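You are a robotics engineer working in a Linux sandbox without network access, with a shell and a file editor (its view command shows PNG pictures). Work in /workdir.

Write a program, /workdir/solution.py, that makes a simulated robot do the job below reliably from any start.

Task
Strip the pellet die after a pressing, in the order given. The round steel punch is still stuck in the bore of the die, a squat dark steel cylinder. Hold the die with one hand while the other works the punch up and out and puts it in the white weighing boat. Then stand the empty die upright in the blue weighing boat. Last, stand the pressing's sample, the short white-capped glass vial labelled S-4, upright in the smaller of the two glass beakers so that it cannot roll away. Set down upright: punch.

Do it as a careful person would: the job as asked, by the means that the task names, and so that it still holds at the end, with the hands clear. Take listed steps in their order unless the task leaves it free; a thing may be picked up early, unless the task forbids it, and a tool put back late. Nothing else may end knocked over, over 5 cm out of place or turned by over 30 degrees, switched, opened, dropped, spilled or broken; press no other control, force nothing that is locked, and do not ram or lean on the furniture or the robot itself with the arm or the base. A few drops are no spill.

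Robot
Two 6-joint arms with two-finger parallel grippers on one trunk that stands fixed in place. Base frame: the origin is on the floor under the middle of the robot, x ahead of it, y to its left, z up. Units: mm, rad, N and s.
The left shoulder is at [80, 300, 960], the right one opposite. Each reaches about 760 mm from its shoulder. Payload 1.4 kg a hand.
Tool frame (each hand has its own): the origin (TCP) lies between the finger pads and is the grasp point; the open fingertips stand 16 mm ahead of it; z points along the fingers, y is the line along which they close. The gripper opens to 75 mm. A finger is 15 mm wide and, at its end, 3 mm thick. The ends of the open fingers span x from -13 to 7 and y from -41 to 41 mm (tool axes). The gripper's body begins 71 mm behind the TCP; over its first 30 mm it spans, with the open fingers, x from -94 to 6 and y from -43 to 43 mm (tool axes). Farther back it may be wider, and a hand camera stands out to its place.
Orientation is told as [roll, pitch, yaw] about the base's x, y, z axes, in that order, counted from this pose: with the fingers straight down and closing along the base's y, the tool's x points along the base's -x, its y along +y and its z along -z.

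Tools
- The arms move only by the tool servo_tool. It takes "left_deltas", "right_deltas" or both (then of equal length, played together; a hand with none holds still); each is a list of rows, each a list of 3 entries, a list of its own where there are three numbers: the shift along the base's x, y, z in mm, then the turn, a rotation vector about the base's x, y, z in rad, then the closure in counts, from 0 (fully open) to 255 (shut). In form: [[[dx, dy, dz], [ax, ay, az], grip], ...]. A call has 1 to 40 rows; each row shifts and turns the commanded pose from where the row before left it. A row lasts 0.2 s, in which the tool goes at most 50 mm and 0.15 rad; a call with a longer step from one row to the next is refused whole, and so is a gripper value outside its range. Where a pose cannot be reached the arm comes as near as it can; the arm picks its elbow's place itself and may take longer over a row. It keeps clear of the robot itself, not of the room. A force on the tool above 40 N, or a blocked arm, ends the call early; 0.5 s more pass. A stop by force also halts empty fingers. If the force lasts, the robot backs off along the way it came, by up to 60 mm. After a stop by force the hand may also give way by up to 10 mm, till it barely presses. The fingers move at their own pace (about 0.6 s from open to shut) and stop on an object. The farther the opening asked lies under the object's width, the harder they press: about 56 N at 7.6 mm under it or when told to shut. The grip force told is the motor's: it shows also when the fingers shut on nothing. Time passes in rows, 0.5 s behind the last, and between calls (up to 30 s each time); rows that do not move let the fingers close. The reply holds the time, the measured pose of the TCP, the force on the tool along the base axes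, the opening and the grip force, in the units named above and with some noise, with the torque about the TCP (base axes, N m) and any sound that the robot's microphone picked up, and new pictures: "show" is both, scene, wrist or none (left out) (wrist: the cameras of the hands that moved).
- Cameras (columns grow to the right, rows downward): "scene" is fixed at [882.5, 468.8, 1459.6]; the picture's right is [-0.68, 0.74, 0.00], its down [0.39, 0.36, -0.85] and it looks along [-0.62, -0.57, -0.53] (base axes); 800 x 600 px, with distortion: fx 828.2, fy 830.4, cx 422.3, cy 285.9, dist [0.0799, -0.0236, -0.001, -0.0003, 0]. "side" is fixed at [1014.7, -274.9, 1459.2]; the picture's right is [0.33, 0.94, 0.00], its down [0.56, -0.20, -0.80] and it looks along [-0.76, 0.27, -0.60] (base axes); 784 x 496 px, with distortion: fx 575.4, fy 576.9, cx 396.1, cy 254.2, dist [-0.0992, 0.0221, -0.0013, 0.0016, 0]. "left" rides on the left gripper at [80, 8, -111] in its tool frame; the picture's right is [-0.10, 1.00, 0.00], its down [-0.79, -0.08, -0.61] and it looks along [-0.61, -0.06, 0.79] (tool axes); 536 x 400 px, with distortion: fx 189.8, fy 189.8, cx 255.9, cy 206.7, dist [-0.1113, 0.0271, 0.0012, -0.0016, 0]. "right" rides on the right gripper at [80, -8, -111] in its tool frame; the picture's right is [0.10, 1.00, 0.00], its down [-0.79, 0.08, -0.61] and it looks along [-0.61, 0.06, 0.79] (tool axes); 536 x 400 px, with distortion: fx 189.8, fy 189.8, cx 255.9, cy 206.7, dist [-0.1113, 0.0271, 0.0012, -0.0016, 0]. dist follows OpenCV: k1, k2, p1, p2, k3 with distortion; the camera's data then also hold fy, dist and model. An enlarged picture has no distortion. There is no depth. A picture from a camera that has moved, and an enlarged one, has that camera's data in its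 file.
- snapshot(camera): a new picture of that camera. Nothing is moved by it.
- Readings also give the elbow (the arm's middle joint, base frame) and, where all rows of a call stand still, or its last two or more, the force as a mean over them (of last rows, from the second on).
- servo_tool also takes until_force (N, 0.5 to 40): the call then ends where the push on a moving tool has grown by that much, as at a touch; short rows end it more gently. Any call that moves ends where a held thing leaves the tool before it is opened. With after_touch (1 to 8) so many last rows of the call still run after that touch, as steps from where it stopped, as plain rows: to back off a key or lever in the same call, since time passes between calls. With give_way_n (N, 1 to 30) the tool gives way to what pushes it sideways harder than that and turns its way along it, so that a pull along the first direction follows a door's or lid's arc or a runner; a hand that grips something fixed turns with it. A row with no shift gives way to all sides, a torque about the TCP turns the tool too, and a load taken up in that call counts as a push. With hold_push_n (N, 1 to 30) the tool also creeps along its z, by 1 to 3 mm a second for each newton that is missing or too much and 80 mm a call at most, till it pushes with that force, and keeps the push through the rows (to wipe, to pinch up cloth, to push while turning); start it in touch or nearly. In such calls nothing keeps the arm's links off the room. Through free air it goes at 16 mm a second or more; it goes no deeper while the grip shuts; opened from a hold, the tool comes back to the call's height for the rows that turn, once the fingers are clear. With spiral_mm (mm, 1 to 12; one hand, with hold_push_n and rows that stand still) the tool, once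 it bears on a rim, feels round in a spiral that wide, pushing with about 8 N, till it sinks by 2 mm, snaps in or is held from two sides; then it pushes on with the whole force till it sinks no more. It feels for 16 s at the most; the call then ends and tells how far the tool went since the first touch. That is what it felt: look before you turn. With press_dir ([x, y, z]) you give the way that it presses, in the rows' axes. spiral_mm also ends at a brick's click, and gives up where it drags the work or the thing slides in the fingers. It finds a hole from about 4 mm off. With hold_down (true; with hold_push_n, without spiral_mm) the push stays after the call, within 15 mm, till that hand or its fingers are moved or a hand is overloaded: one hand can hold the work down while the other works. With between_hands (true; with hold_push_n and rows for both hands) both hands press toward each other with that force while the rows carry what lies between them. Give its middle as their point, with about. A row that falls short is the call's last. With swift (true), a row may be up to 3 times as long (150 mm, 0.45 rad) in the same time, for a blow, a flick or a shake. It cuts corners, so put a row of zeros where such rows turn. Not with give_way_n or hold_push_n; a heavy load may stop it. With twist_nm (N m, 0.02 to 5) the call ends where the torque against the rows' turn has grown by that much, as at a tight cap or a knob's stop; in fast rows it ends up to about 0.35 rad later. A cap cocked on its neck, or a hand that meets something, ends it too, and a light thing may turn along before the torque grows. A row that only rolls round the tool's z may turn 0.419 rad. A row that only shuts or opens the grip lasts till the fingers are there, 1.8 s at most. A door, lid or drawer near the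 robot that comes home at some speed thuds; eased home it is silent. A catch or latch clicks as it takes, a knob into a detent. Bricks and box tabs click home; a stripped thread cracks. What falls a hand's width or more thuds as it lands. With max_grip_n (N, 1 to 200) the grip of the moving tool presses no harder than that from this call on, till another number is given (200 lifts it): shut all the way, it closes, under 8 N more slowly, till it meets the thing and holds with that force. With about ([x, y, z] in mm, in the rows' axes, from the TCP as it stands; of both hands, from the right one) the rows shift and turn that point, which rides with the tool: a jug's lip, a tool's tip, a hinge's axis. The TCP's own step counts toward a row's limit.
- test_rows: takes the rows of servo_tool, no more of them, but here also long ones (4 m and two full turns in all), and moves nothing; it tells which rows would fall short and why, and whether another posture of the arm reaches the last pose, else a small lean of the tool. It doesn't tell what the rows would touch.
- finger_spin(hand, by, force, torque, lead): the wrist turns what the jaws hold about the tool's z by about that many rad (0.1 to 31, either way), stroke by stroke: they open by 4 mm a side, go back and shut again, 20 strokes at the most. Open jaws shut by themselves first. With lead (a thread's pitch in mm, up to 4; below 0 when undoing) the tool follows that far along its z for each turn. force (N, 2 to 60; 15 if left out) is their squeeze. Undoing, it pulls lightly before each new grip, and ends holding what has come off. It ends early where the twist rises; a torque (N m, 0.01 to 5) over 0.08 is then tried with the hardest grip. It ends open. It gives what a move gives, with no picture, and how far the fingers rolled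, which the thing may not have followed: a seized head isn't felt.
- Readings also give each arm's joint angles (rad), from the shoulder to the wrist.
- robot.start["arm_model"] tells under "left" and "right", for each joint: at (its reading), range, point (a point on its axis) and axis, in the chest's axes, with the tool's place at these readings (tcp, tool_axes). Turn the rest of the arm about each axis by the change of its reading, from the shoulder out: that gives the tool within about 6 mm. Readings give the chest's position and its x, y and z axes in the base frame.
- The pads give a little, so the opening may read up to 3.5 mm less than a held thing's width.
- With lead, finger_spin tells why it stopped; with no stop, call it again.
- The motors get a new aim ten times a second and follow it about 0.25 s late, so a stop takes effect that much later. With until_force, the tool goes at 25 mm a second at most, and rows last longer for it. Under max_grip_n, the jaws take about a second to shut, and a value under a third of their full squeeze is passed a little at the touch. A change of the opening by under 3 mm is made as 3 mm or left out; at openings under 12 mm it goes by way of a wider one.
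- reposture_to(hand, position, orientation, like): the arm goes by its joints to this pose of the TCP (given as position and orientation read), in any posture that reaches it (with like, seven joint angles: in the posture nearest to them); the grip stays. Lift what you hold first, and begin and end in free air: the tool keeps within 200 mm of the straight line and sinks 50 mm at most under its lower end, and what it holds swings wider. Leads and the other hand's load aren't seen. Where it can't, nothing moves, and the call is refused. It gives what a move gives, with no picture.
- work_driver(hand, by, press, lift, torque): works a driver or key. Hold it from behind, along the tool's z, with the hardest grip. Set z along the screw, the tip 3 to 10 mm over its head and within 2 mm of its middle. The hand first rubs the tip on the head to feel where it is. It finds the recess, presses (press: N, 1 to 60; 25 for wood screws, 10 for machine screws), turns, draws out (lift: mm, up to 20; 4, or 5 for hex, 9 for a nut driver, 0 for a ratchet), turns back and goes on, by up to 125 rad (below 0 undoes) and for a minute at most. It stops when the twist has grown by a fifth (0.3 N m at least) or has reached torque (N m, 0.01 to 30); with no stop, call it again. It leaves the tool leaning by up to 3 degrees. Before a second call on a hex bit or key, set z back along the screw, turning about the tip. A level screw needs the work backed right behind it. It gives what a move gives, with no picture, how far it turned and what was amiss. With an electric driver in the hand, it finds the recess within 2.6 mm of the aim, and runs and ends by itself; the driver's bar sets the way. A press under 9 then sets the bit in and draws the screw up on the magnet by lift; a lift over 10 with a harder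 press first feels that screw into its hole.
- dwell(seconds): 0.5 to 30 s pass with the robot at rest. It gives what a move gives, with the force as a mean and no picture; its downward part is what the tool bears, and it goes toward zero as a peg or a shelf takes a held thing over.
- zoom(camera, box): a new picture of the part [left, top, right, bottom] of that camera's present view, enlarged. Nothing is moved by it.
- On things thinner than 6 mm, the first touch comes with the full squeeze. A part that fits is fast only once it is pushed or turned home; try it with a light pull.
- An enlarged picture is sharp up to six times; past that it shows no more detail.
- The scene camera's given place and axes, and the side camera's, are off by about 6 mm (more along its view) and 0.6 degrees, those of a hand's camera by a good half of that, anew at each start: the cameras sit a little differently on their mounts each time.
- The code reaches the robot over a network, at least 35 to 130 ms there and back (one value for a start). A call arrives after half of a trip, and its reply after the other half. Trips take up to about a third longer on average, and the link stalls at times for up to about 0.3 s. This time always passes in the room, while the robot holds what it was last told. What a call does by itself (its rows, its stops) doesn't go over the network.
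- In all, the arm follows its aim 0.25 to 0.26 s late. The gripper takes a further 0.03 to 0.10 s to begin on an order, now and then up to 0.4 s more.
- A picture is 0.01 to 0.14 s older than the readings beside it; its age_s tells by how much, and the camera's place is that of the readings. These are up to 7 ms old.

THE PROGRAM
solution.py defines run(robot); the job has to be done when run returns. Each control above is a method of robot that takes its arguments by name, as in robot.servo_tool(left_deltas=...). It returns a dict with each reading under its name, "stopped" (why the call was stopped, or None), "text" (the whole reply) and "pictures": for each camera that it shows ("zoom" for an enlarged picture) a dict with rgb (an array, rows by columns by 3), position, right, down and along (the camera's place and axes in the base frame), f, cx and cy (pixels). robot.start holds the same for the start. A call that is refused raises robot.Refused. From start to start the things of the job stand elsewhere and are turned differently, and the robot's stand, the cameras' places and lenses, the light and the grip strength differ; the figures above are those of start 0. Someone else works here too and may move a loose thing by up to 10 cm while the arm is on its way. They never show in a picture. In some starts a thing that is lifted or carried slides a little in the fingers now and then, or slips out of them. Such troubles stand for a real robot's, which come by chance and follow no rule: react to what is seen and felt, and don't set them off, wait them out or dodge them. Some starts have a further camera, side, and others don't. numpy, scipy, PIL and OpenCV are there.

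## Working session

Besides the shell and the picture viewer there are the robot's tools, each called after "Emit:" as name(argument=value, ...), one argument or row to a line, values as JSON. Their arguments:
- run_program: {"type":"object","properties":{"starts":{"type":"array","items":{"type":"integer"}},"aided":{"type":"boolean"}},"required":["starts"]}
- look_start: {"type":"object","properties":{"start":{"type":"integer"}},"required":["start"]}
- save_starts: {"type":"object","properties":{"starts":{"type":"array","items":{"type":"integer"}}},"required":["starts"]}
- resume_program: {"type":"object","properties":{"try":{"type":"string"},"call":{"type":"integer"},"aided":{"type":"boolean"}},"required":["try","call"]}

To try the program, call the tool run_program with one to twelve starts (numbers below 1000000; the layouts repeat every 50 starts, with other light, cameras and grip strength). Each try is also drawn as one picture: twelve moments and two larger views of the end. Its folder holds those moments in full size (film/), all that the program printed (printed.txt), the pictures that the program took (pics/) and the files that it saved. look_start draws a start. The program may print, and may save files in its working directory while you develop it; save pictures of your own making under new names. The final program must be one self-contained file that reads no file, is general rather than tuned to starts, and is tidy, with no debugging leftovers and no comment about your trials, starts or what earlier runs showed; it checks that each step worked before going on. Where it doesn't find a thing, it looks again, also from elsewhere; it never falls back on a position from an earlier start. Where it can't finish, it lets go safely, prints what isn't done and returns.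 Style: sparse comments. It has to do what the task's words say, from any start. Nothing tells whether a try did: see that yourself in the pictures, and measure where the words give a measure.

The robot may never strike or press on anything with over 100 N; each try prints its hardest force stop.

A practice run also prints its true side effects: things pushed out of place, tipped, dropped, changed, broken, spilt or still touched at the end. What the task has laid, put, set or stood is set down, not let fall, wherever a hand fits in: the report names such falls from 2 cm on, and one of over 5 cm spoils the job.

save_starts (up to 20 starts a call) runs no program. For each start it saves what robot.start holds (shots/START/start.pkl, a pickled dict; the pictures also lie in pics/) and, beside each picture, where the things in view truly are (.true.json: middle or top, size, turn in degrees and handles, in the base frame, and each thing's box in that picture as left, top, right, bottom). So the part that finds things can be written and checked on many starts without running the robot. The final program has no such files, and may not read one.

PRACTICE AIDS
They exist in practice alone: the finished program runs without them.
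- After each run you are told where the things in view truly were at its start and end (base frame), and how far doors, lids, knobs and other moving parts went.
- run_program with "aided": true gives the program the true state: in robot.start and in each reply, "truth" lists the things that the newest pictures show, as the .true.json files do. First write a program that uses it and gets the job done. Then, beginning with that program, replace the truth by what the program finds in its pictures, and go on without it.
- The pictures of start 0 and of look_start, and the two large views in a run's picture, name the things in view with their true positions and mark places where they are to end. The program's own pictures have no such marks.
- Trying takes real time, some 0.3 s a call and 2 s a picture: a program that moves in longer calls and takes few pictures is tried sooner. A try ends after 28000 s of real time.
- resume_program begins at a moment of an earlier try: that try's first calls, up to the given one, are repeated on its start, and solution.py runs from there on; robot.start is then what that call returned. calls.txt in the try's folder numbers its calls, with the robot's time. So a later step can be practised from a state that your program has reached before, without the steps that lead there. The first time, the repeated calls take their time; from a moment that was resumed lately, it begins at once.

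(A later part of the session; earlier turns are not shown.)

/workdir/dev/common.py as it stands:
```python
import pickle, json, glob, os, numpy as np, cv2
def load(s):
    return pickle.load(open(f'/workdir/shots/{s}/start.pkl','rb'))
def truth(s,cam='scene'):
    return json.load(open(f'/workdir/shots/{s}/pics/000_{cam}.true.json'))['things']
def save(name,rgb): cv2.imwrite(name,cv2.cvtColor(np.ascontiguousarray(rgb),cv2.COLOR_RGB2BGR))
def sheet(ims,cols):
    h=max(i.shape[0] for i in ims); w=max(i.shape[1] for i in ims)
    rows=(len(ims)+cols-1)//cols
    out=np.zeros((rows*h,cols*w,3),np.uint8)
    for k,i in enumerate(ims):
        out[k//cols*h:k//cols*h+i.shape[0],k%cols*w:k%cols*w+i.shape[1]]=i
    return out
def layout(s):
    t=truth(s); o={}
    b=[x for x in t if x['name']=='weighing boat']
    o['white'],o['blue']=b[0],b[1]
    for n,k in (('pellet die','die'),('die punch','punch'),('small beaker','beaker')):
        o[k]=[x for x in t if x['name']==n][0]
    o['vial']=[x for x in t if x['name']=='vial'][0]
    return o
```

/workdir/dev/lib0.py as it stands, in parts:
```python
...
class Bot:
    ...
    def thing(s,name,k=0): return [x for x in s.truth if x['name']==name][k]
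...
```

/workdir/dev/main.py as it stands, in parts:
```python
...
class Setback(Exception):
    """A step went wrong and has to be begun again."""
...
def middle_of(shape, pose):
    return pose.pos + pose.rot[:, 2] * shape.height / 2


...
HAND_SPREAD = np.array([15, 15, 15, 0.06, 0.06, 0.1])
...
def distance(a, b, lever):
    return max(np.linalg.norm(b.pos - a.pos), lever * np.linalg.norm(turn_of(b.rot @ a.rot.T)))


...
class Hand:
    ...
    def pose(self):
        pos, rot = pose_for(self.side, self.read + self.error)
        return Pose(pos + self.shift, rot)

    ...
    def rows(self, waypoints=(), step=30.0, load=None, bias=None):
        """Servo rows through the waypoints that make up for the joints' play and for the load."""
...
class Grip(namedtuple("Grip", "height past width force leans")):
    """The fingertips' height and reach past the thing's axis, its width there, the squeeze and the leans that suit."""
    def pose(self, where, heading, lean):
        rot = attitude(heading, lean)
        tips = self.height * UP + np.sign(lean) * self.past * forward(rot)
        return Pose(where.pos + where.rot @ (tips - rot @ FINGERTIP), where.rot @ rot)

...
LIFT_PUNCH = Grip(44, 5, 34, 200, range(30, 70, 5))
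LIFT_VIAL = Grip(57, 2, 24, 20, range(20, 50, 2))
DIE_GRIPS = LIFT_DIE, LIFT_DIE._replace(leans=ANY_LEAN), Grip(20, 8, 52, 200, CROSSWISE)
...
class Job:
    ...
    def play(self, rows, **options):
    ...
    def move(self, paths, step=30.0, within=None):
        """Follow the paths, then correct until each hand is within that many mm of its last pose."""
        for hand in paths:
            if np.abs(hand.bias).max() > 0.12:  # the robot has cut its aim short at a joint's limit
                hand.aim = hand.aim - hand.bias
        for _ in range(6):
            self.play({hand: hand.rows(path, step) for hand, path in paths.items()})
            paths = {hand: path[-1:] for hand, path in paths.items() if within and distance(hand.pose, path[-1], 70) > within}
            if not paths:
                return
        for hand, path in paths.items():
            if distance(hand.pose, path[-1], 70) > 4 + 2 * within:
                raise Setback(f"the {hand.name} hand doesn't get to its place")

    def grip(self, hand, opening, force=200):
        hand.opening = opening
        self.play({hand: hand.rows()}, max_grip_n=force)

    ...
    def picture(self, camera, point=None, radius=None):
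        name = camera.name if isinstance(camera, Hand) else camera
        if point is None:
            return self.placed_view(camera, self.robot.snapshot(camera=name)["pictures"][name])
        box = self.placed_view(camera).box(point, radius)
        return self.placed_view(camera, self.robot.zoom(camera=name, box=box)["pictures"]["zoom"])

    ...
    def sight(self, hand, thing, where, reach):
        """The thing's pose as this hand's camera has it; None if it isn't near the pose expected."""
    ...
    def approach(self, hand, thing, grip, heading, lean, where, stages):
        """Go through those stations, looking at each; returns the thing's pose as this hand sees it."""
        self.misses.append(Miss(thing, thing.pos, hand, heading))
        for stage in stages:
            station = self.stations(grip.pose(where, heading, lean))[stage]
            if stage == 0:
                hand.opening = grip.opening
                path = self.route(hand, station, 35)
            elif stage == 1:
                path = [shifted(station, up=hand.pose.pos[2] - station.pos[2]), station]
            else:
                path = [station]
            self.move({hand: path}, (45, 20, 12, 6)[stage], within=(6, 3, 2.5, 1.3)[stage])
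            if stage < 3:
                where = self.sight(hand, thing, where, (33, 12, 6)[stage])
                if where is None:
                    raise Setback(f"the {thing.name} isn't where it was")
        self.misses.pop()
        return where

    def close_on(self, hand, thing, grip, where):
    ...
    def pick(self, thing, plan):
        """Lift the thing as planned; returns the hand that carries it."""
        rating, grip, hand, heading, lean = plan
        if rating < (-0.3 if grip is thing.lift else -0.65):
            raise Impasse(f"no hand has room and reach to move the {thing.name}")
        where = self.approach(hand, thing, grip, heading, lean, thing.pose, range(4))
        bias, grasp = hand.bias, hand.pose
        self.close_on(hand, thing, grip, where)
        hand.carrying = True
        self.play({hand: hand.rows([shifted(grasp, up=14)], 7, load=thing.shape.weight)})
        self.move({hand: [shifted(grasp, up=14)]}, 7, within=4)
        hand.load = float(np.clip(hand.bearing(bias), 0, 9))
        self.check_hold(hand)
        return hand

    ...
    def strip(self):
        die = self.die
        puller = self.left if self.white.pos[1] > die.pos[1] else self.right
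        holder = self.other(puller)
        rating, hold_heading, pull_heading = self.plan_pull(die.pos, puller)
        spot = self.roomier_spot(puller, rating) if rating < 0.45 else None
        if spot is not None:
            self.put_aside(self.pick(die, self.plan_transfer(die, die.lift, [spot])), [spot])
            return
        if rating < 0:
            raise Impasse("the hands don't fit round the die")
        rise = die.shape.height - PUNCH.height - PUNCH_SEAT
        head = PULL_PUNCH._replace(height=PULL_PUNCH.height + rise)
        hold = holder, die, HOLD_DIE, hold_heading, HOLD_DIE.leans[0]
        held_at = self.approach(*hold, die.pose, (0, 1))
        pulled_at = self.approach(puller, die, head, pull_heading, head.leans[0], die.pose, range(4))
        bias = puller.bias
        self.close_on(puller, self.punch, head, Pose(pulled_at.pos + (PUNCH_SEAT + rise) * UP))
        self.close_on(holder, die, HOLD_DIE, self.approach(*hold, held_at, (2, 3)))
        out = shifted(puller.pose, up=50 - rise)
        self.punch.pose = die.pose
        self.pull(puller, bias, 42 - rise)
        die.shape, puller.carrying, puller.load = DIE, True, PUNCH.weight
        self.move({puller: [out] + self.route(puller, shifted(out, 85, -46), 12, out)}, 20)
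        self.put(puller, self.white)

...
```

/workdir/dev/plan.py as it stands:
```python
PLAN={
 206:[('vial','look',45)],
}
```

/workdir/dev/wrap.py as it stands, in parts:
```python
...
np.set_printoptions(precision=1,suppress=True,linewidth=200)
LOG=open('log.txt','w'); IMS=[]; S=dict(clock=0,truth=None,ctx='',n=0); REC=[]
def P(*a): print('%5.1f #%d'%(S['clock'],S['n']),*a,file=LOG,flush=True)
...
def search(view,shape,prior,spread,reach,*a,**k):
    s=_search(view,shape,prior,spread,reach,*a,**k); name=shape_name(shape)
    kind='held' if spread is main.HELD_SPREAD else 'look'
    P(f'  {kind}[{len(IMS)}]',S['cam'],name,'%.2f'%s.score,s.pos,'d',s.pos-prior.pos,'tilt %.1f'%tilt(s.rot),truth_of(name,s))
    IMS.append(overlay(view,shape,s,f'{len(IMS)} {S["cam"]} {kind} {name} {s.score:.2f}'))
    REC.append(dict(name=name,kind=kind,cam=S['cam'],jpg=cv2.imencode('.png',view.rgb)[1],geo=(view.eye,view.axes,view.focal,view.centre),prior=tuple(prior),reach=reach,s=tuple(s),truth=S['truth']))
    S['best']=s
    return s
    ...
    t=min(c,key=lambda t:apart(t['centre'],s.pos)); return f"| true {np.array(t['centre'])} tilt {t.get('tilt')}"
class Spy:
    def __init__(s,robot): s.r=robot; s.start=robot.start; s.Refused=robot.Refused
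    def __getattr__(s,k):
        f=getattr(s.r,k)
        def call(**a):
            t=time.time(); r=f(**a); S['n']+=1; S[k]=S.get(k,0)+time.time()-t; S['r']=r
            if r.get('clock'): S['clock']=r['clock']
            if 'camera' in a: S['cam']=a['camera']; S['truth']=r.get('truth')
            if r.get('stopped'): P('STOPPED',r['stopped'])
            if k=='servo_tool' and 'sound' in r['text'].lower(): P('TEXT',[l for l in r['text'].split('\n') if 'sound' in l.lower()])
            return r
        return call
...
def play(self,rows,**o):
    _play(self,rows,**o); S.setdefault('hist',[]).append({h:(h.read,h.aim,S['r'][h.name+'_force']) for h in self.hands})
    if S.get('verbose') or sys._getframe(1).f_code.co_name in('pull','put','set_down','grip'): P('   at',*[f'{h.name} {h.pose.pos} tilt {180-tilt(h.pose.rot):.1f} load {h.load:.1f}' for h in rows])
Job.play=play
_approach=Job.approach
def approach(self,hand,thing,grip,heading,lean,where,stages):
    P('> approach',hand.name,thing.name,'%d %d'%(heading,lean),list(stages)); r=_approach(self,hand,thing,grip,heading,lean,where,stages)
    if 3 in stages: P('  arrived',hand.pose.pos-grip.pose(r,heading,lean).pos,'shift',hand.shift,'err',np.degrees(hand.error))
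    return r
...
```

View /workdir/dev/a.png

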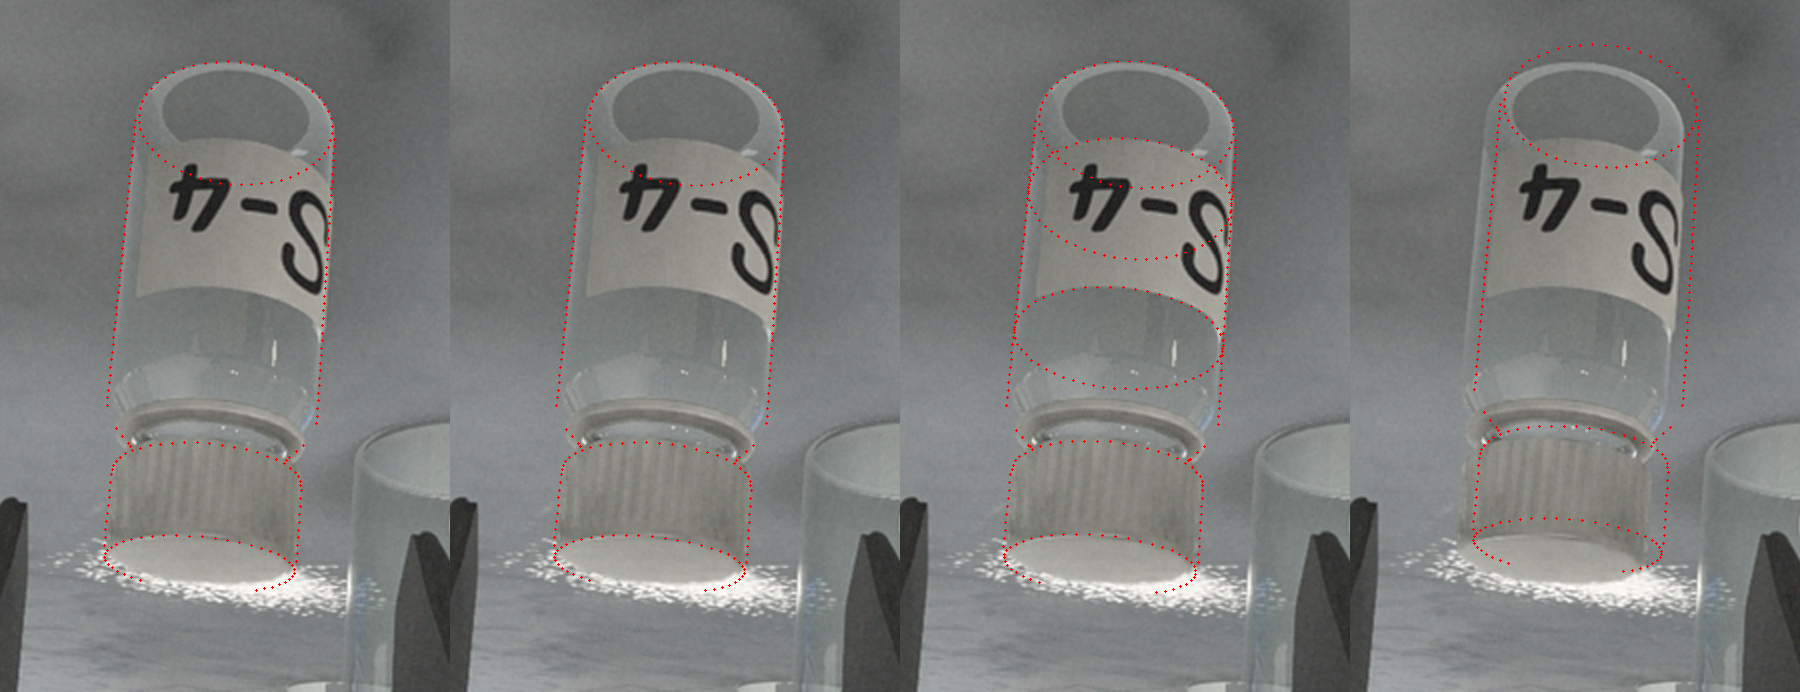

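```bash
cd /workdir; python - <<'E'
s=open('dev/wrap.py').read()
s=s.replace("""    P('> approach',hand.name,thing.name,'%d %d'%(heading,lean),list(stages)); r=_approach(self,hand,thing,grip,heading,lean,where,stages)
""","""    P('> approach',hand.name,thing.name,'%d %d'%(heading,lean),list(stages)); S['verbose']=DIAG and thing is self.vial
    r=_approach(self,hand,thing,grip,heading,lean,where,stages); S['verbose']=False
    if DIAG and 3 in stages:
        v=self.picture(hand,middle_of(thing.shape,r),50); s=search(v,thing.shape,r,HAND_SPREAD,6,np.linspace(-3.6,3.6,5)); P('  FINAL',thing.name,'%.2f'%s.score,s.pos-r.pos)
""")
s=s.replace("LOG=open(","DIAG=True\nLOG=open(")
s=s.replace("""load {h.load:.1f}' for h in rows])""","""load {h.load:.1f}'+(f' q {np.degrees(h.read)} lag {(h.aim-h.read)*1000}' if S.get('verbose') else '') for h in rows])""")
open('dev/wrap.py','w').write(s)
E
```

```text
(no output)
```

Emit:
run_program(
  starts=[34],
  aided=true,
)

```text
start 34: the program ran to its end; ended at 227 s after 245 calls; force stops 0; side effects: none; picture: runs/024_start34/film.png
truly, at the start (base frame, mm): pellet die middle [500.0, 50.0, 880.0], turned -90.0 degrees; die punch middle [500.0, 50.0, 893.0], turned -90.0 degrees; weighing boat middle [463.0, 158.0, 870.0], turned -132.0 degrees; weighing boat middle [599.0, 67.0, 870.0], turned -82.0 degrees; vial middle [460.0, -150.0, 890.0], turned -90.0 degrees; small beaker middle [553.0, -48.0, 898.0], turned -56.0 degrees; vial cap middle [460.0, -150.0, 917.0], turned -90.0 degrees; stirring rod middle [680.0, -300.0, 863.0], turned -88.0 degrees; teaspoon middle [690.0, 280.0, 867.0], turned -86.0 degrees; tall vial middle [700.0, 500.0, 908.0], turned -90.0 degrees; vial cap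 middle [700.0, 500.0, 953.0], turned -90.0 degrees; top bench unit drawer middle [650.0, -550.0, 688.0], slid to 0.0 (shut 0.0, open 475.0); balance tare button middle [802.0, 250.0, 917.0], slid to -0.0 (shut 0.0, open 2.0); vortex mixer middle [767.0, -520.0, 897.0], turned -90.0 degrees; mixer cup middle [770.0, -520.0, 942.0], slid to -0.0 (shut 0.0, open 3.0); magnetic stir bar middle [691.0, -640.0, 864.0], turned -70.0 degrees
truly, at the end (base frame, mm): pellet die middle [588.0, 68.0, 887.0], turned -81.0 degrees; die punch middle [465.0, 160.0, 889.0], turned -45.0 degrees; weighing boat middle [465.0, 157.0, 870.0], turned -132.0 degrees; weighing boat middle [588.0, 68.0, 870.0], turned -88.0 degrees; vial middle [557.0, -50.0, 893.0], turned -86.0 degrees; small beaker middle [554.0, -48.0, 898.0], turned -56.0 degrees; vial cap middle [557.0, -50.0, 920.0], turned -86.0 degrees; stirring rod middle [680.0, -300.0, 863.0], turned -88.0 degrees; teaspoon middle [690.0, 280.0, 867.0], turned -86.0 degrees; vial cap middle [700.0, 500.0, 953.0], turned -90.0 degrees; tall vial middle [700.0, 500.0, 908.0], turned -90.0 degrees
truly, parts that move: top bench unit drawer slides from 0 (shut) to 475 (open) mm: 0 at the start, 0 to 0 on the way, 0 at the end; balance tare button slides from 0 (shut) to 2 (open) mm: -0 at the start, -0 to -0 on the way, -0 at the end; mixer cup slides from 0 (shut) to 3 (open) mm: -0 at the start, -0 to -0 on the way, -0 at the end; balance right door slides from 0 (shut) to 150 (open) mm: 0 at the start, 0 to 0 on the way, 0 at the end
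Setback: the left hand doesn't get to its place.
Done: the punch, the die and the vial stand in their places.
```

```bash
cd /workdir; grep -E "FINAL|arrived|MOVE|dq |!" runs/024_start34/log.txt | cut -c1-220; awk '/> pick vial/{f=1} f' runs/024_start34/log.txt | head -30 | cut -c1-250
```

```text
 31.6 #47   MOVE off left [-1.2  2.   0.3] calls 6 q [-28.8  34.1  78.9  35.8  -2.5  -0.1]
 31.6 #47       dq [  2.4  -2.6   2.7 -10.4  -4.    0.8] lag [ 4.4 17.1 -5.8  5.8 -2.6  0.4] [1.0, -1.7, 1.8]
 31.6 #47       dq [-1.   7.4 -3.9  8.2  1.7 -0.4] lag [ 1.7  9.7 -9.6 11.6  5.5  0.8] [-9.2, 5.3, -1.5]
 31.6 #47       dq [ 0.3  6.5  1.8 -4.8  2.1 -1. ] lag [  1.5 -12.8  -3.7   2.4   0.8   1.8] [4.8, -3.4, 0.9]
 31.6 #47       dq [ 2.1  5.1  0.2  7.3 -1.9  0.6] lag [ -0.6 -17.9  -7.8   9.   -1.1   1.2] [1.8, -1.6, -1.4]
 31.6 #47       dq [-1.5 -2.5  0.5 -6.4  1.1 -0.8] lag [ -2.1 -15.4  -8.3   1.5   0.7   1.9] [4.2, -2.3, -0.6]
 31.6 #47       dq [ 2.2 -1.5 -1.1 10.3  0.1  0.7] lag [-2.9 -5.8 -7.2  5.1  0.3  1.3] [-6.4, 3.1, -2.7]
 31.6 #48   FINAL die 0.58 [-0.  -0.2  0.4]
 31.6 #48   arrived [-1.2  2.   0.3] shift [10.9 -7.2  0. ] err [-0.   0.3  0.1  1.3  2.   1. ]
 67.8 #81   MOVE off left [-1.5  0.8 -1.2] calls 6 q [-29.   19.8 114.7 -10.1 -42.5  25.8]
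 67.8 #81       dq [ -1.4   0.9 -12.9  20.3  -0.2   6.9] lag [ -5.5  12.3 -11.  -10.    6.   -6.1] [-3.5, 3.2, 1.5]
 67.8 #81       dq [-0.8  3.4 -2.9 -5.9  0.3 -5.4] lag [-3.8  8.9  5.9 -4.1  5.7 -0.7] [1.6, -0.2, 2.0]
 67.8 #81       dq [-0.4  2.4  9.3 -4.8  0.  -0.4] lag [-3.4 -6.1 -3.4 14.7  5.7  9.7] [4.6, -1.4, -1.6]
 67.8 #81       dq [ 2.9  3.5 -9.2  9.8 -3.2  7.7] lag [ -6.3 -13.   -8.1   4.9   8.9   2. ] [-1.5, 0.4, -2.2]
 67.8 #81       dq [-1.5  1.3 -5.1  0.5  1.6 -4.9] lag [ -5.8 -14.3  10.9  -9.7   7.3  -3.1] [4.6, -2.2, -0.5]
 67.8 #81       dq [-0.8 -3.6  8.6 -2.9  2.5  2.3] lag [ -3.7 -10.7   2.3  -6.7   2.8   4.6] [3.6, -1.0, -1.2]
 67.8 #82   FINAL die 0.54 [ 0.7 -0.1  0.7]
 67.8 #82   arrived [-0.9  1.3 -1.7] shift [10.1 -6.1  0. ] err [-0.1  0.2  0.1  1.6  2.9 -0.5]
 74.4 #90   FINAL die 0.59 [ 1.  -0.4  0.3]
 74.4 #90   arrived [ 0.6  0.1 -1.5] shift [ 2.8 -2.2 -0. ] err [-0.2 -0.2 -0.2 -1.   1.2  0.9]
122.7 #132   FINAL die 0.57 [-0.4 -1.4  0.5]
122.7 #132   arrived [-0.2  1.1 -1.3] shift [ 9.5 -8.4 -0. ] err [-0.2  0.3  0.2  1.6  3.  -0.3]
137.7 #148   MOVE off left [ 2.4 -1.4  7. ] calls 6 q [-23.7  44.1  63.1  30.3   3.   -6.6]
137.7 #148       dq [  0.3  13.  -15.6   1.5   3.7  -5. ] lag [ -1.  -43.2 -23.6 -55.9  11.4  -6.1] [8.3, -4.4, -2.6]
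137.7 #148       dq [  0.4  10.4 -10.6   2.8  -2.5   2.1] lag [ -1.3 -53.4 -13.  -58.6   4.9   1.8] [4.3, -1.5, -4.9]
137.7 #148       dq [ -0.2   8.9 -10.    3.8  -0.8   0.2] lag [ -1.2 -62.2  -3.  -62.7  10.8  -1.9] [7.7, -2.2, -5.2]
137.7 #148       dq [ -0.3 -11.1  25.  -10.9   1.3   0. ] lag [ -0.9 -51.  -28.  -52.1   9.5  -1.9] [8.4, -4.2, -4.0]
137.7 #148       dq [  0.3 -10.5   3.    8.2   0.1   0.7] lag [ -1.2 -24.7 -45.1 -46.7   8.4  -2.6] [-6.5, 2.9, -7.4]
137.7 #148       dq [ -0.3  -4.3 -12.8   1.7  -0.9   1.2] lag [ -0.9 -20.6 -32.3 -62.5   9.3  -3.8] [0.8, -0.2, -4.1]
137.7 #148 ! set_down the left hand doesn't get to its place
137.7 #148 ! put the left hand doesn't get to its place
137.7 #148 ! advance the left hand doesn't get to its place
166.2 #179   FINAL die 0.57 [1.1 0.  1.4]
166.2 #179   arrived [ 0.6  0.1 -1. ] shift [12.1 -7.2  0. ] err [-0.1  0.2  0.1  1.6  2.6 -0. ]
180.3 #195   MOVE off left [-1.   1.7  2.9] calls 6 q [-22.7  47.7  55.1  40.3  -3.7   2. ]
180.3 #195       dq [-0.6  7.1 -3.3 -8.  -1.2 -1.2] lag [  1.7 -48.6 -10.2 -54.6  -3.7   3.5] [12.0, -4.9, -1.8]
180.3 #195       dq [-1.3  0.8  7.4 -9.4  0.4 -1.8] lag [  3.  -49.2 -17.5 -30.7  -3.4   5.4] [7.2, -3.6, -4.3]
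180.3 #195       dq [-0.   0.1  1.2  4.6 -2.2 -0.6] lag [  3.  -49.3 -32.7 -35.1  -1.2   5.9] [3.0, -0.7, -6.4]
180.3 #195       dq [ 2.  -2.5 -4.3  5.7 -1.6  0.9] lag [  1.1 -46.9 -28.5 -55.5   4.7   5.1] [-5.3, 1.8, -8.0]
180.3 #195       dq [ -2.7  -0.   12.3 -13.5   4.6   1.9] lag [  1.2 -39.1 -26.8 -41.9   2.4   3.2] [-7.4, 3.2, -7.0]
180.3 #195       dq [  1.5  -1.4 -11.3  18.6   1.7   2.2] lag [  2.3 -37.7 -29.5 -46.3  -6.5  -2. ] [-12.1, 4.0, -8.5]
198.7 #214   FINAL vial 0.55 [-0.4 -0.6  0.4]
198.7 #214   arrived [-0.2 -0.1 -0.4] shift [ 4.  -1.3  0. ] err [-0.2 -0.2 -0.3 -0.6  1.3  0.8]
188.8 #205 > pick vial (0.79 g57 right 20.00 40)
188.8 #205 > approach right vial 20 40 [0, 1, 2, 3]
193.9 #206    at right [ 428.8 -165.1  974.1] tilt 39.0 load 0.0 q [ 20.8   1.  111.2  30.1  -1.3  -0.9] lag [  3.3   9.4 -12.   -6.6   4.   -3. ]
193.9 #207   look[81] right VIAL 0.64 [ 463.9 -150.   858.8] d [-2.1  1.8 -0.2] tilt 0.4 | true [ 460. -150.  890.] tilt 0
195.2 #208    at right [ 447.5 -157.5  960.8] tilt 40.3 load 0.0 q [ 21.4   4.9 110.7  25.6  -1.9  -0.1] lag [  1.8   7.5  12.3 -10.5  -3.   -0.8]
195.9 #209    at right [ 447.2 -160.1  957.6] tilt 40.0 load 0.0 q [ 21.1   5.1 111.1  25.5  -1.7  -0.8] lag [  0.1   4.1  15.2 -10.8   0.7  -4.5]
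195.9 #210   look[82] right VIAL 0.67 [ 467.  -154.2  859.2] d [ 1.1 -2.4  0.2] tilt 0.3 | true [ 460. -150.  890.] tilt 0
197.2 #211    at right [ 450.7 -157.   938.6] tilt 39.7 load 0.0 q [ 20.9   7.1 113.2  21.5  -1.7  -0.6] lag [ -4.8   5.7  16.9 -19.7   3.9   2.2]
197.2 #212   look[83] right VIAL 0.56 [ 466.2 -152.2  859.5] d [ 0.3 -0.4  0.5] tilt 0.6 | true [ 460. -150.  890.] tilt 0
198.7 #213    at right [ 457.2 -154.6  928. ] tilt 40.2 load 0.0 q [ 20.8   8.7 114.2  17.9  -1.7  -0.2] lag [ -4.6   9.4  10.6 -14.    3.8  -0.1]
198.7 #214   look[84] right VIAL 0.55 [ 465.6 -152.5  859.4] d [-0.4 -0.6  0.4] tilt 0.3 | true [ 460. -150.  890.] tilt 0
198.7 #214   FINAL vial 0.55 [-0.4 -0.6  0.4]
198.7 #214   arrived [-0.2 -0.1 -0.4] shift [ 4.  -1.3  0. ] err [-0.2 -0.2 -0.3 -0.6  1.3  0.8]
200.9 #215    at right [ 457.4 -154.7  924.9] tilt 40.1 load 0.0
200.9 #215 grip right 0 20 = None width 23.4 force 20.1
202.8 #218   held[85] right LABELLED_VIAL 0.44 [34.5 -0.5 56.8] d [-1.1 -0.5  0.6] tilt 140.2 | true [ 462. -150.  908.] tilt 1
202.8 #218 check_hold right = None hold [34.8 -0.5 56.5] swing -40.1 side 0.0 w 23.4 load 0.0
202.8 #218 > put right small beaker
204.5 #220   look[86] right BEAKER 0.45 [558.3 -49.3 857.8] d [-2.8  1.2 -1.2] tilt 1.5 | true [553. -48. 898.] tilt 0
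204.5 #221   held[87] right LABELLED_VIAL 0.48 [34.6 -0.5 55.9] d [-0.1 -0.  -0.6] tilt 140.9 | true [ 521. -124.  905.] tilt 1
204.5 #221 check_hold right = None hold [34.6 -0.5 56.7] swing -40.0 side 0.1 w 23.4 load 0.0
212.3 #228   look[88] right BEAKER 0.66 [562.7 -53.4 861.5] d [ 1.6 -2.9  2.5] tilt 1.4 | true [554. -47. 898.] tilt 0
212.3 #229   held[89] right LABELLED_VIAL 0.42 [34.6 -0.4 55. ] d [-0.   0.  -1.7] tilt 141.5 | true [560. -42. 911.] tilt 1
212.3 #229 check_hold right = None hold [34.6 -0.4 56.7] swing -39.9 side -0.1 w 23.4 load 0.0
212.3 #229 > set_down right [559.3 -50.8 936.9] 3.50
218.7 #236    at right [558.  -51.3 934.4] tilt 39.7 load -0.6
218.7 #236 > let_go right 3.50
220.0 #237    at right [558.8 -51.7 933.7] tilt 39.8 load -0.6
220.0 #237 grip right 26.90 = None width 26.6 force 0.1
221.5 #238 > park left
```

```bash
cd /workdir; grep -h "MOVE off" runs/02[0-3]_*/log.txt | grep -v "calls 1 " | wc -l; grep "MOVE off" runs/02[0-3]_*/log.txt | grep -v "calls 1 " | sed 's/runs.//; s/.log.txt//; s/ q .*//' | awk '{print}' | head -70; cat runs/02[0-3]_*/printed.txt | sort | uniq -c
```

```text
37
020_start206:103.8 #101   MOVE off right [ 3.2 -0.3  5.4] calls 6
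020_start6:152.6 #138   MOVE off right [-1.4 -1.  -3.2] calls 6
020_start6:188.8 #176   MOVE off right [-1.6  1.2 -0.5] calls 6
020_start8: 75.2 #77   MOVE off left [-3.9  0.4 -2.4] calls 6
020_start9: 47.1 #45   MOVE off right [-0.1 -1.  -2.6] calls 6
020_start9:150.7 #147   MOVE off right [-3.5 -0.2 -2.1] calls 6
021_start11:173.9 #160   MOVE off right [-2.6 -2.4 -2.4] calls 6
021_start11:223.9 #210   MOVE off right [-2.9 -0.5 -1.7] calls 6
021_start14: 33.3 #33   MOVE off left [-1.3  0.8 -1.3] calls 6
021_start15: 93.5 #88   MOVE off left [ 1.4 -1.9 -0.6] calls 6
021_start15:108.5 #105   MOVE off left [2.6 0.7 3.8] calls 6
021_start18: 28.4 #29   MOVE off right [-1.8 -1.4 -0.9] calls 6
021_start18:149.7 #138   MOVE off right [-2.2 -0.9  0.5] calls 6
021_start19:107.4 #96   MOVE off right [-1.4 -0.8 -1.2] calls 6
021_start20: 83.2 #76   MOVE off left [-1.9  2.  -3.6] calls 6
021_start20:119.6 #115   MOVE off left [-2.9 -1.7 -2.7] calls 6
022_start23:110.2 #99   MOVE off right [-1.6 -0.5 -2.7] calls 6
022_start25:143.1 #121   MOVE off left [-1.1  1.  -2.6] calls 6
022_start26:155.2 #138   MOVE off left [-1.  -0.2 -2.3] calls 6
022_start28:124.3 #124   MOVE off right [2.  0.5 2.9] calls 6
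022_start29: 62.3 #67   MOVE off right [-2.  -1.1 -1.5] calls 6
022_start30:151.0 #130   MOVE off right [-2.  -0.9 -1.4] calls 6
023_start32:156.7 #137   MOVE off right [ 0.5  1.4 -1.9] calls 6
023_start34:124.4 #128   MOVE off left [-1.5 -0.1 -2.2] calls 6
023_start34:139.0 #144   MOVE off left [2.2 0.4 4.1] calls 6
023_start34:215.6 #209   MOVE off right [ 3.5 -0.1  2.9] calls 6
023_start34:230.8 #221   MOVE off right [0.5 1.6 3.9] calls 6
023_start34:237.8 #228   MOVE off right [-0.3 -1.5 -4.3] calls 6
023_start34:242.9 #235   MOVE off right [0.2 0.6 3.4] calls 6
023_start34:250.5 #242   MOVE off right [ 2.4 -1.6 -4.7] calls 6
023_start35:106.9 #94   MOVE off right [1.  1.7 4.5] calls 6
023_start35:144.5 #131   MOVE off right [ 1.1 -0.   2.2] calls 6
023_start37: 67.3 #58   MOVE off left [ 2.4 -0.6  1.8] calls 6
023_start39: 36.5 #31   MOVE off left [ 0.9 -0.7  2.6] calls 6
023_start39:151.1 #133   MOVE off right [-0.9 -0.4 -2.2] calls 6
023_start52: 27.5 #27   MOVE off right [ 1.8 -0.1  1. ] calls 6
023_start52:174.4 #163   MOVE off right [1.8 0.8 1. ] calls 6
     36 Done: the punch, the die and the vial stand in their places.
      3 Setback: the die isn't where it was.
      1 Setback: the die left the fingers.
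      1 Setback: the fingers missed the vial.
      1 Setback: the punch isn't where it was.
      5 Setback: the punch left the fingers.
      2 Setback: the vial doesn't go all the way down.
      1 Setback: the vial left the fingers.
```

```bash
cd /workdir; cp dev/main.py dev/main_v7.py; python - <<'E'
s=open('dev/main.py').read()
def rep(a,b):
    global s
    assert s.count(a)==1,(a,s.count(a)); s=s.replace(a,b)
rep('''        """Follow the paths, then correct until each hand is within that many mm of its last pose."""''',
    '''        """Follow the paths, then correct until each hand is about that near its last pose; joints stick and jump."""''')
rep('''        for _ in range(6):
            self.play({hand: hand.rows(path, step) for hand, path in paths.items()})
            paths = {hand: path[-1:] for hand, path in paths.items() if within and distance(hand.pose, path[-1], 70) > within}
''','''        for allowance in 0.35 * np.arange(8):
            self.play({hand: hand.rows(path, step) for hand, path in paths.items()})
            paths = {hand: path[-1:] for hand, path in paths.items()
                     if within and distance(hand.pose, path[-1], 70) > within + allowance}
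''')
rep('''            self.move({hand: path}, (45, 20, 12, 6)[stage], within=(6, 3, 2.5, 1.3)[stage])
            if stage < 3:
                where = self.sight(hand, thing, where, (33, 12, 6)[stage])
                if where is None:
                    raise Setback(f"the {thing.name} isn't where it was")
        self.misses.pop()
        return where
''','''            self.move({hand: path}, (45, 20, 12)[stage], within=(6, 3, 2.5)[stage])
            where = self.sight(hand, thing, where, (33, 12, 6)[stage])
            if where is None:
                raise Setback(f"the {thing.name} isn't where it was")
        if 2 in stages:
            where = self.settle(hand, thing, grip, heading, lean, where)
        self.misses.pop()
        return where

    def settle(self, hand, thing, grip, heading, lean, where):
        """Go on to the grasp, and correct until a look from there confirms it."""
        for _ in range(3):
            self.move({hand: [grip.pose(where, heading, lean)]}, 6, within=1.3)
            where = self.sight(hand, thing, where, 6) or where
            if np.linalg.norm(grip.pose(where, heading, lean).pos - hand.pose.pos) < 2.8:
                break
        return where
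''')
rep('thing.pose, range(4))','thing.pose, range(3))')
rep('die.pose, range(4))','die.pose, range(3))')
rep('held_at, (2, 3))','held_at, [2])')
rep('die.pose, (0, 1))','die.pose, [0, 1])')
rep('LIFT_VIAL = Grip(57, 2, 24','LIFT_VIAL = Grip(57, 3.5, 24')
open('dev/main.py','w').write(s)
w=open('dev/wrap.py').read()
w=w.replace('DIAG=True','DIAG=False').replace('3 in stages','2 in stages')
w=w.replace("""class Spy:
    def __init__(s,robot): s.r=robot; s.start=robot.start; s.Refused=robot.Refused
""","""class Spy:
    def __init__(s,robot):
        s.r=robot; s.start=robot.start; s.Refused=robot.Refused
        import os,re; m=re.search(r'start(\\d+)',os.getcwd())
        if m and 300<=int(m[1])<400:
            s.start=dict(s.start,pictures={k:v for k,v in s.start['pictures'].items() if k!='side'}); P('NO SIDE CAMERA')
""")
open('dev/wrap.py','w').write(w)
E
cat dev/faults.py; head -2 runs/024_start34/log.txt
```

```text
import os, re, main
from main import *
# start -> list of (thing, when, tip degrees); when: 'lift' (start of put), 'look' (after sight_vessel), 'over' (before set_down)
PLAN={
 106:[('punch','look',45),('vial','look',45)],
 107:[('punch','lift',0),('die','look',0),('vial','look',0)],
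 108:[('punch','pulled',0),('die','look',55),('vial','over',0)],
 109:[('punch','over',0),('die','rim',0),('vial','lift',40)],
}
exec(open('/workdir/dev/plan.py').read()) if os.path.exists('/workdir/dev/plan.py') else None
def install(S,P):
    m=re.search(r'start(\d+)',os.getcwd()); todo=list(PLAN.get(int(m.group(1)),[])) if m else []
    def drop(job,hand,when):
        f=next((f for f in todo if hand.held and f[0]==hand.held.name and f[1]==when),None)
        if not f: return
        todo.remove(f); P('FAULT',f,'cargo',hand.cargo.pos)
        tip=np.radians(f[2])*(1 if lean_of(hand.pose.rot)<45 else -1); axis=np.cross(forward(hand.pose.rot),UP); n=int(abs(tip)/0.12)+1; Z=[0,0,0]
        shift=forward(hand.pose.rot)*14 if when=='rim' else np.zeros(3)
        wide=int(255*(1-min(hand.width+12,75)/75))
        rows=[[[0,0,12*(when=='lift' and abs(tip)>0)],Z,255]]+[[(shift/n).tolist(),(axis*tip/n).tolist(),255]]*n+[[Z,Z,255]]*3+[[Z,Z,wide]]*4+[[[0,0,8],Z,wide]]*4+[[(-shift/n).tolist(),(-axis*tip/n).tolist(),wide]]*n+[[Z,Z,255]]*4
        r=job.robot.servo_tool(**{hand.name+'_deltas':rows})
        hand.aim=joints_for(hand.side,shifted(pose_for(hand.side,hand.aim),up=32)); hand.note(r)
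        job.play({hand:hand.rows()})
    put,sv,sd,wg=Job.put,Job.sight_vessel,Job.set_down,Job.pull
    def put2(j,h,v): drop(j,h,'lift'); return put(j,h,v)
    def sv2(j,h,v):
        r=sv(j,h,v); drop(j,h,'look'); return r
    def sd2(j,h,*a): drop(j,h,'over'); drop(j,h,'rim'); return sd(j,h,*a)
    def wg2(j,h,*a):
        r=wg(j,h,*a)
        if any(f[1]=='pulled' for f in todo): j.move({h:[shifted(h.pose,up=8)]},13); drop(j,h,'pulled')
        return r
    Job.put,Job.sight_vessel,Job.set_down,Job.pull=put2,sv2,sd2,wg2
    route=Job.move
    def move2(j,paths,step=30.0,within=None):
        route(j,paths,step,within)
        if step==18 and within==4:
            for h in paths: drop(j,h,'high')
    Job.move=move2
  0.0 #0 cwd /workdir/runs/024_start34
  3.5 #3   look[0] left OpenFingers 0.87 [ 338.6  330.9 1057.3] d [-3.3 -0.6 -0.7] tilt 140.5 
```

```bash
cd /workdir; for d in runs/*; do [ -f $d/pics/000_scene.png ] && [ ! -f $d/pics/000_side.png ] && echo "no side: $d"; done; ls runs | sed 's/.*start//' | sort -n | uniq | tr '\n' ' '; ls shots | sort -n | tr '\n' ' '
```

```text
0 1 2 3 4 5 6 7 8 9 11 12 13 14 15 16 17 18 19 20 21 22 23 24 25 26 27 28 29 30 31 32 33 34 35 36 37 38 39 52 54 106 107 108 109 206 207 208 209 210 211 0 1 2 3 4 5 6 7 8 9 10 11 12 13 14 15 16 17 18 19 20 21 22 23 24 25 26 27 28 29 30 31 32 33 34 35 36 37 38 39 
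```

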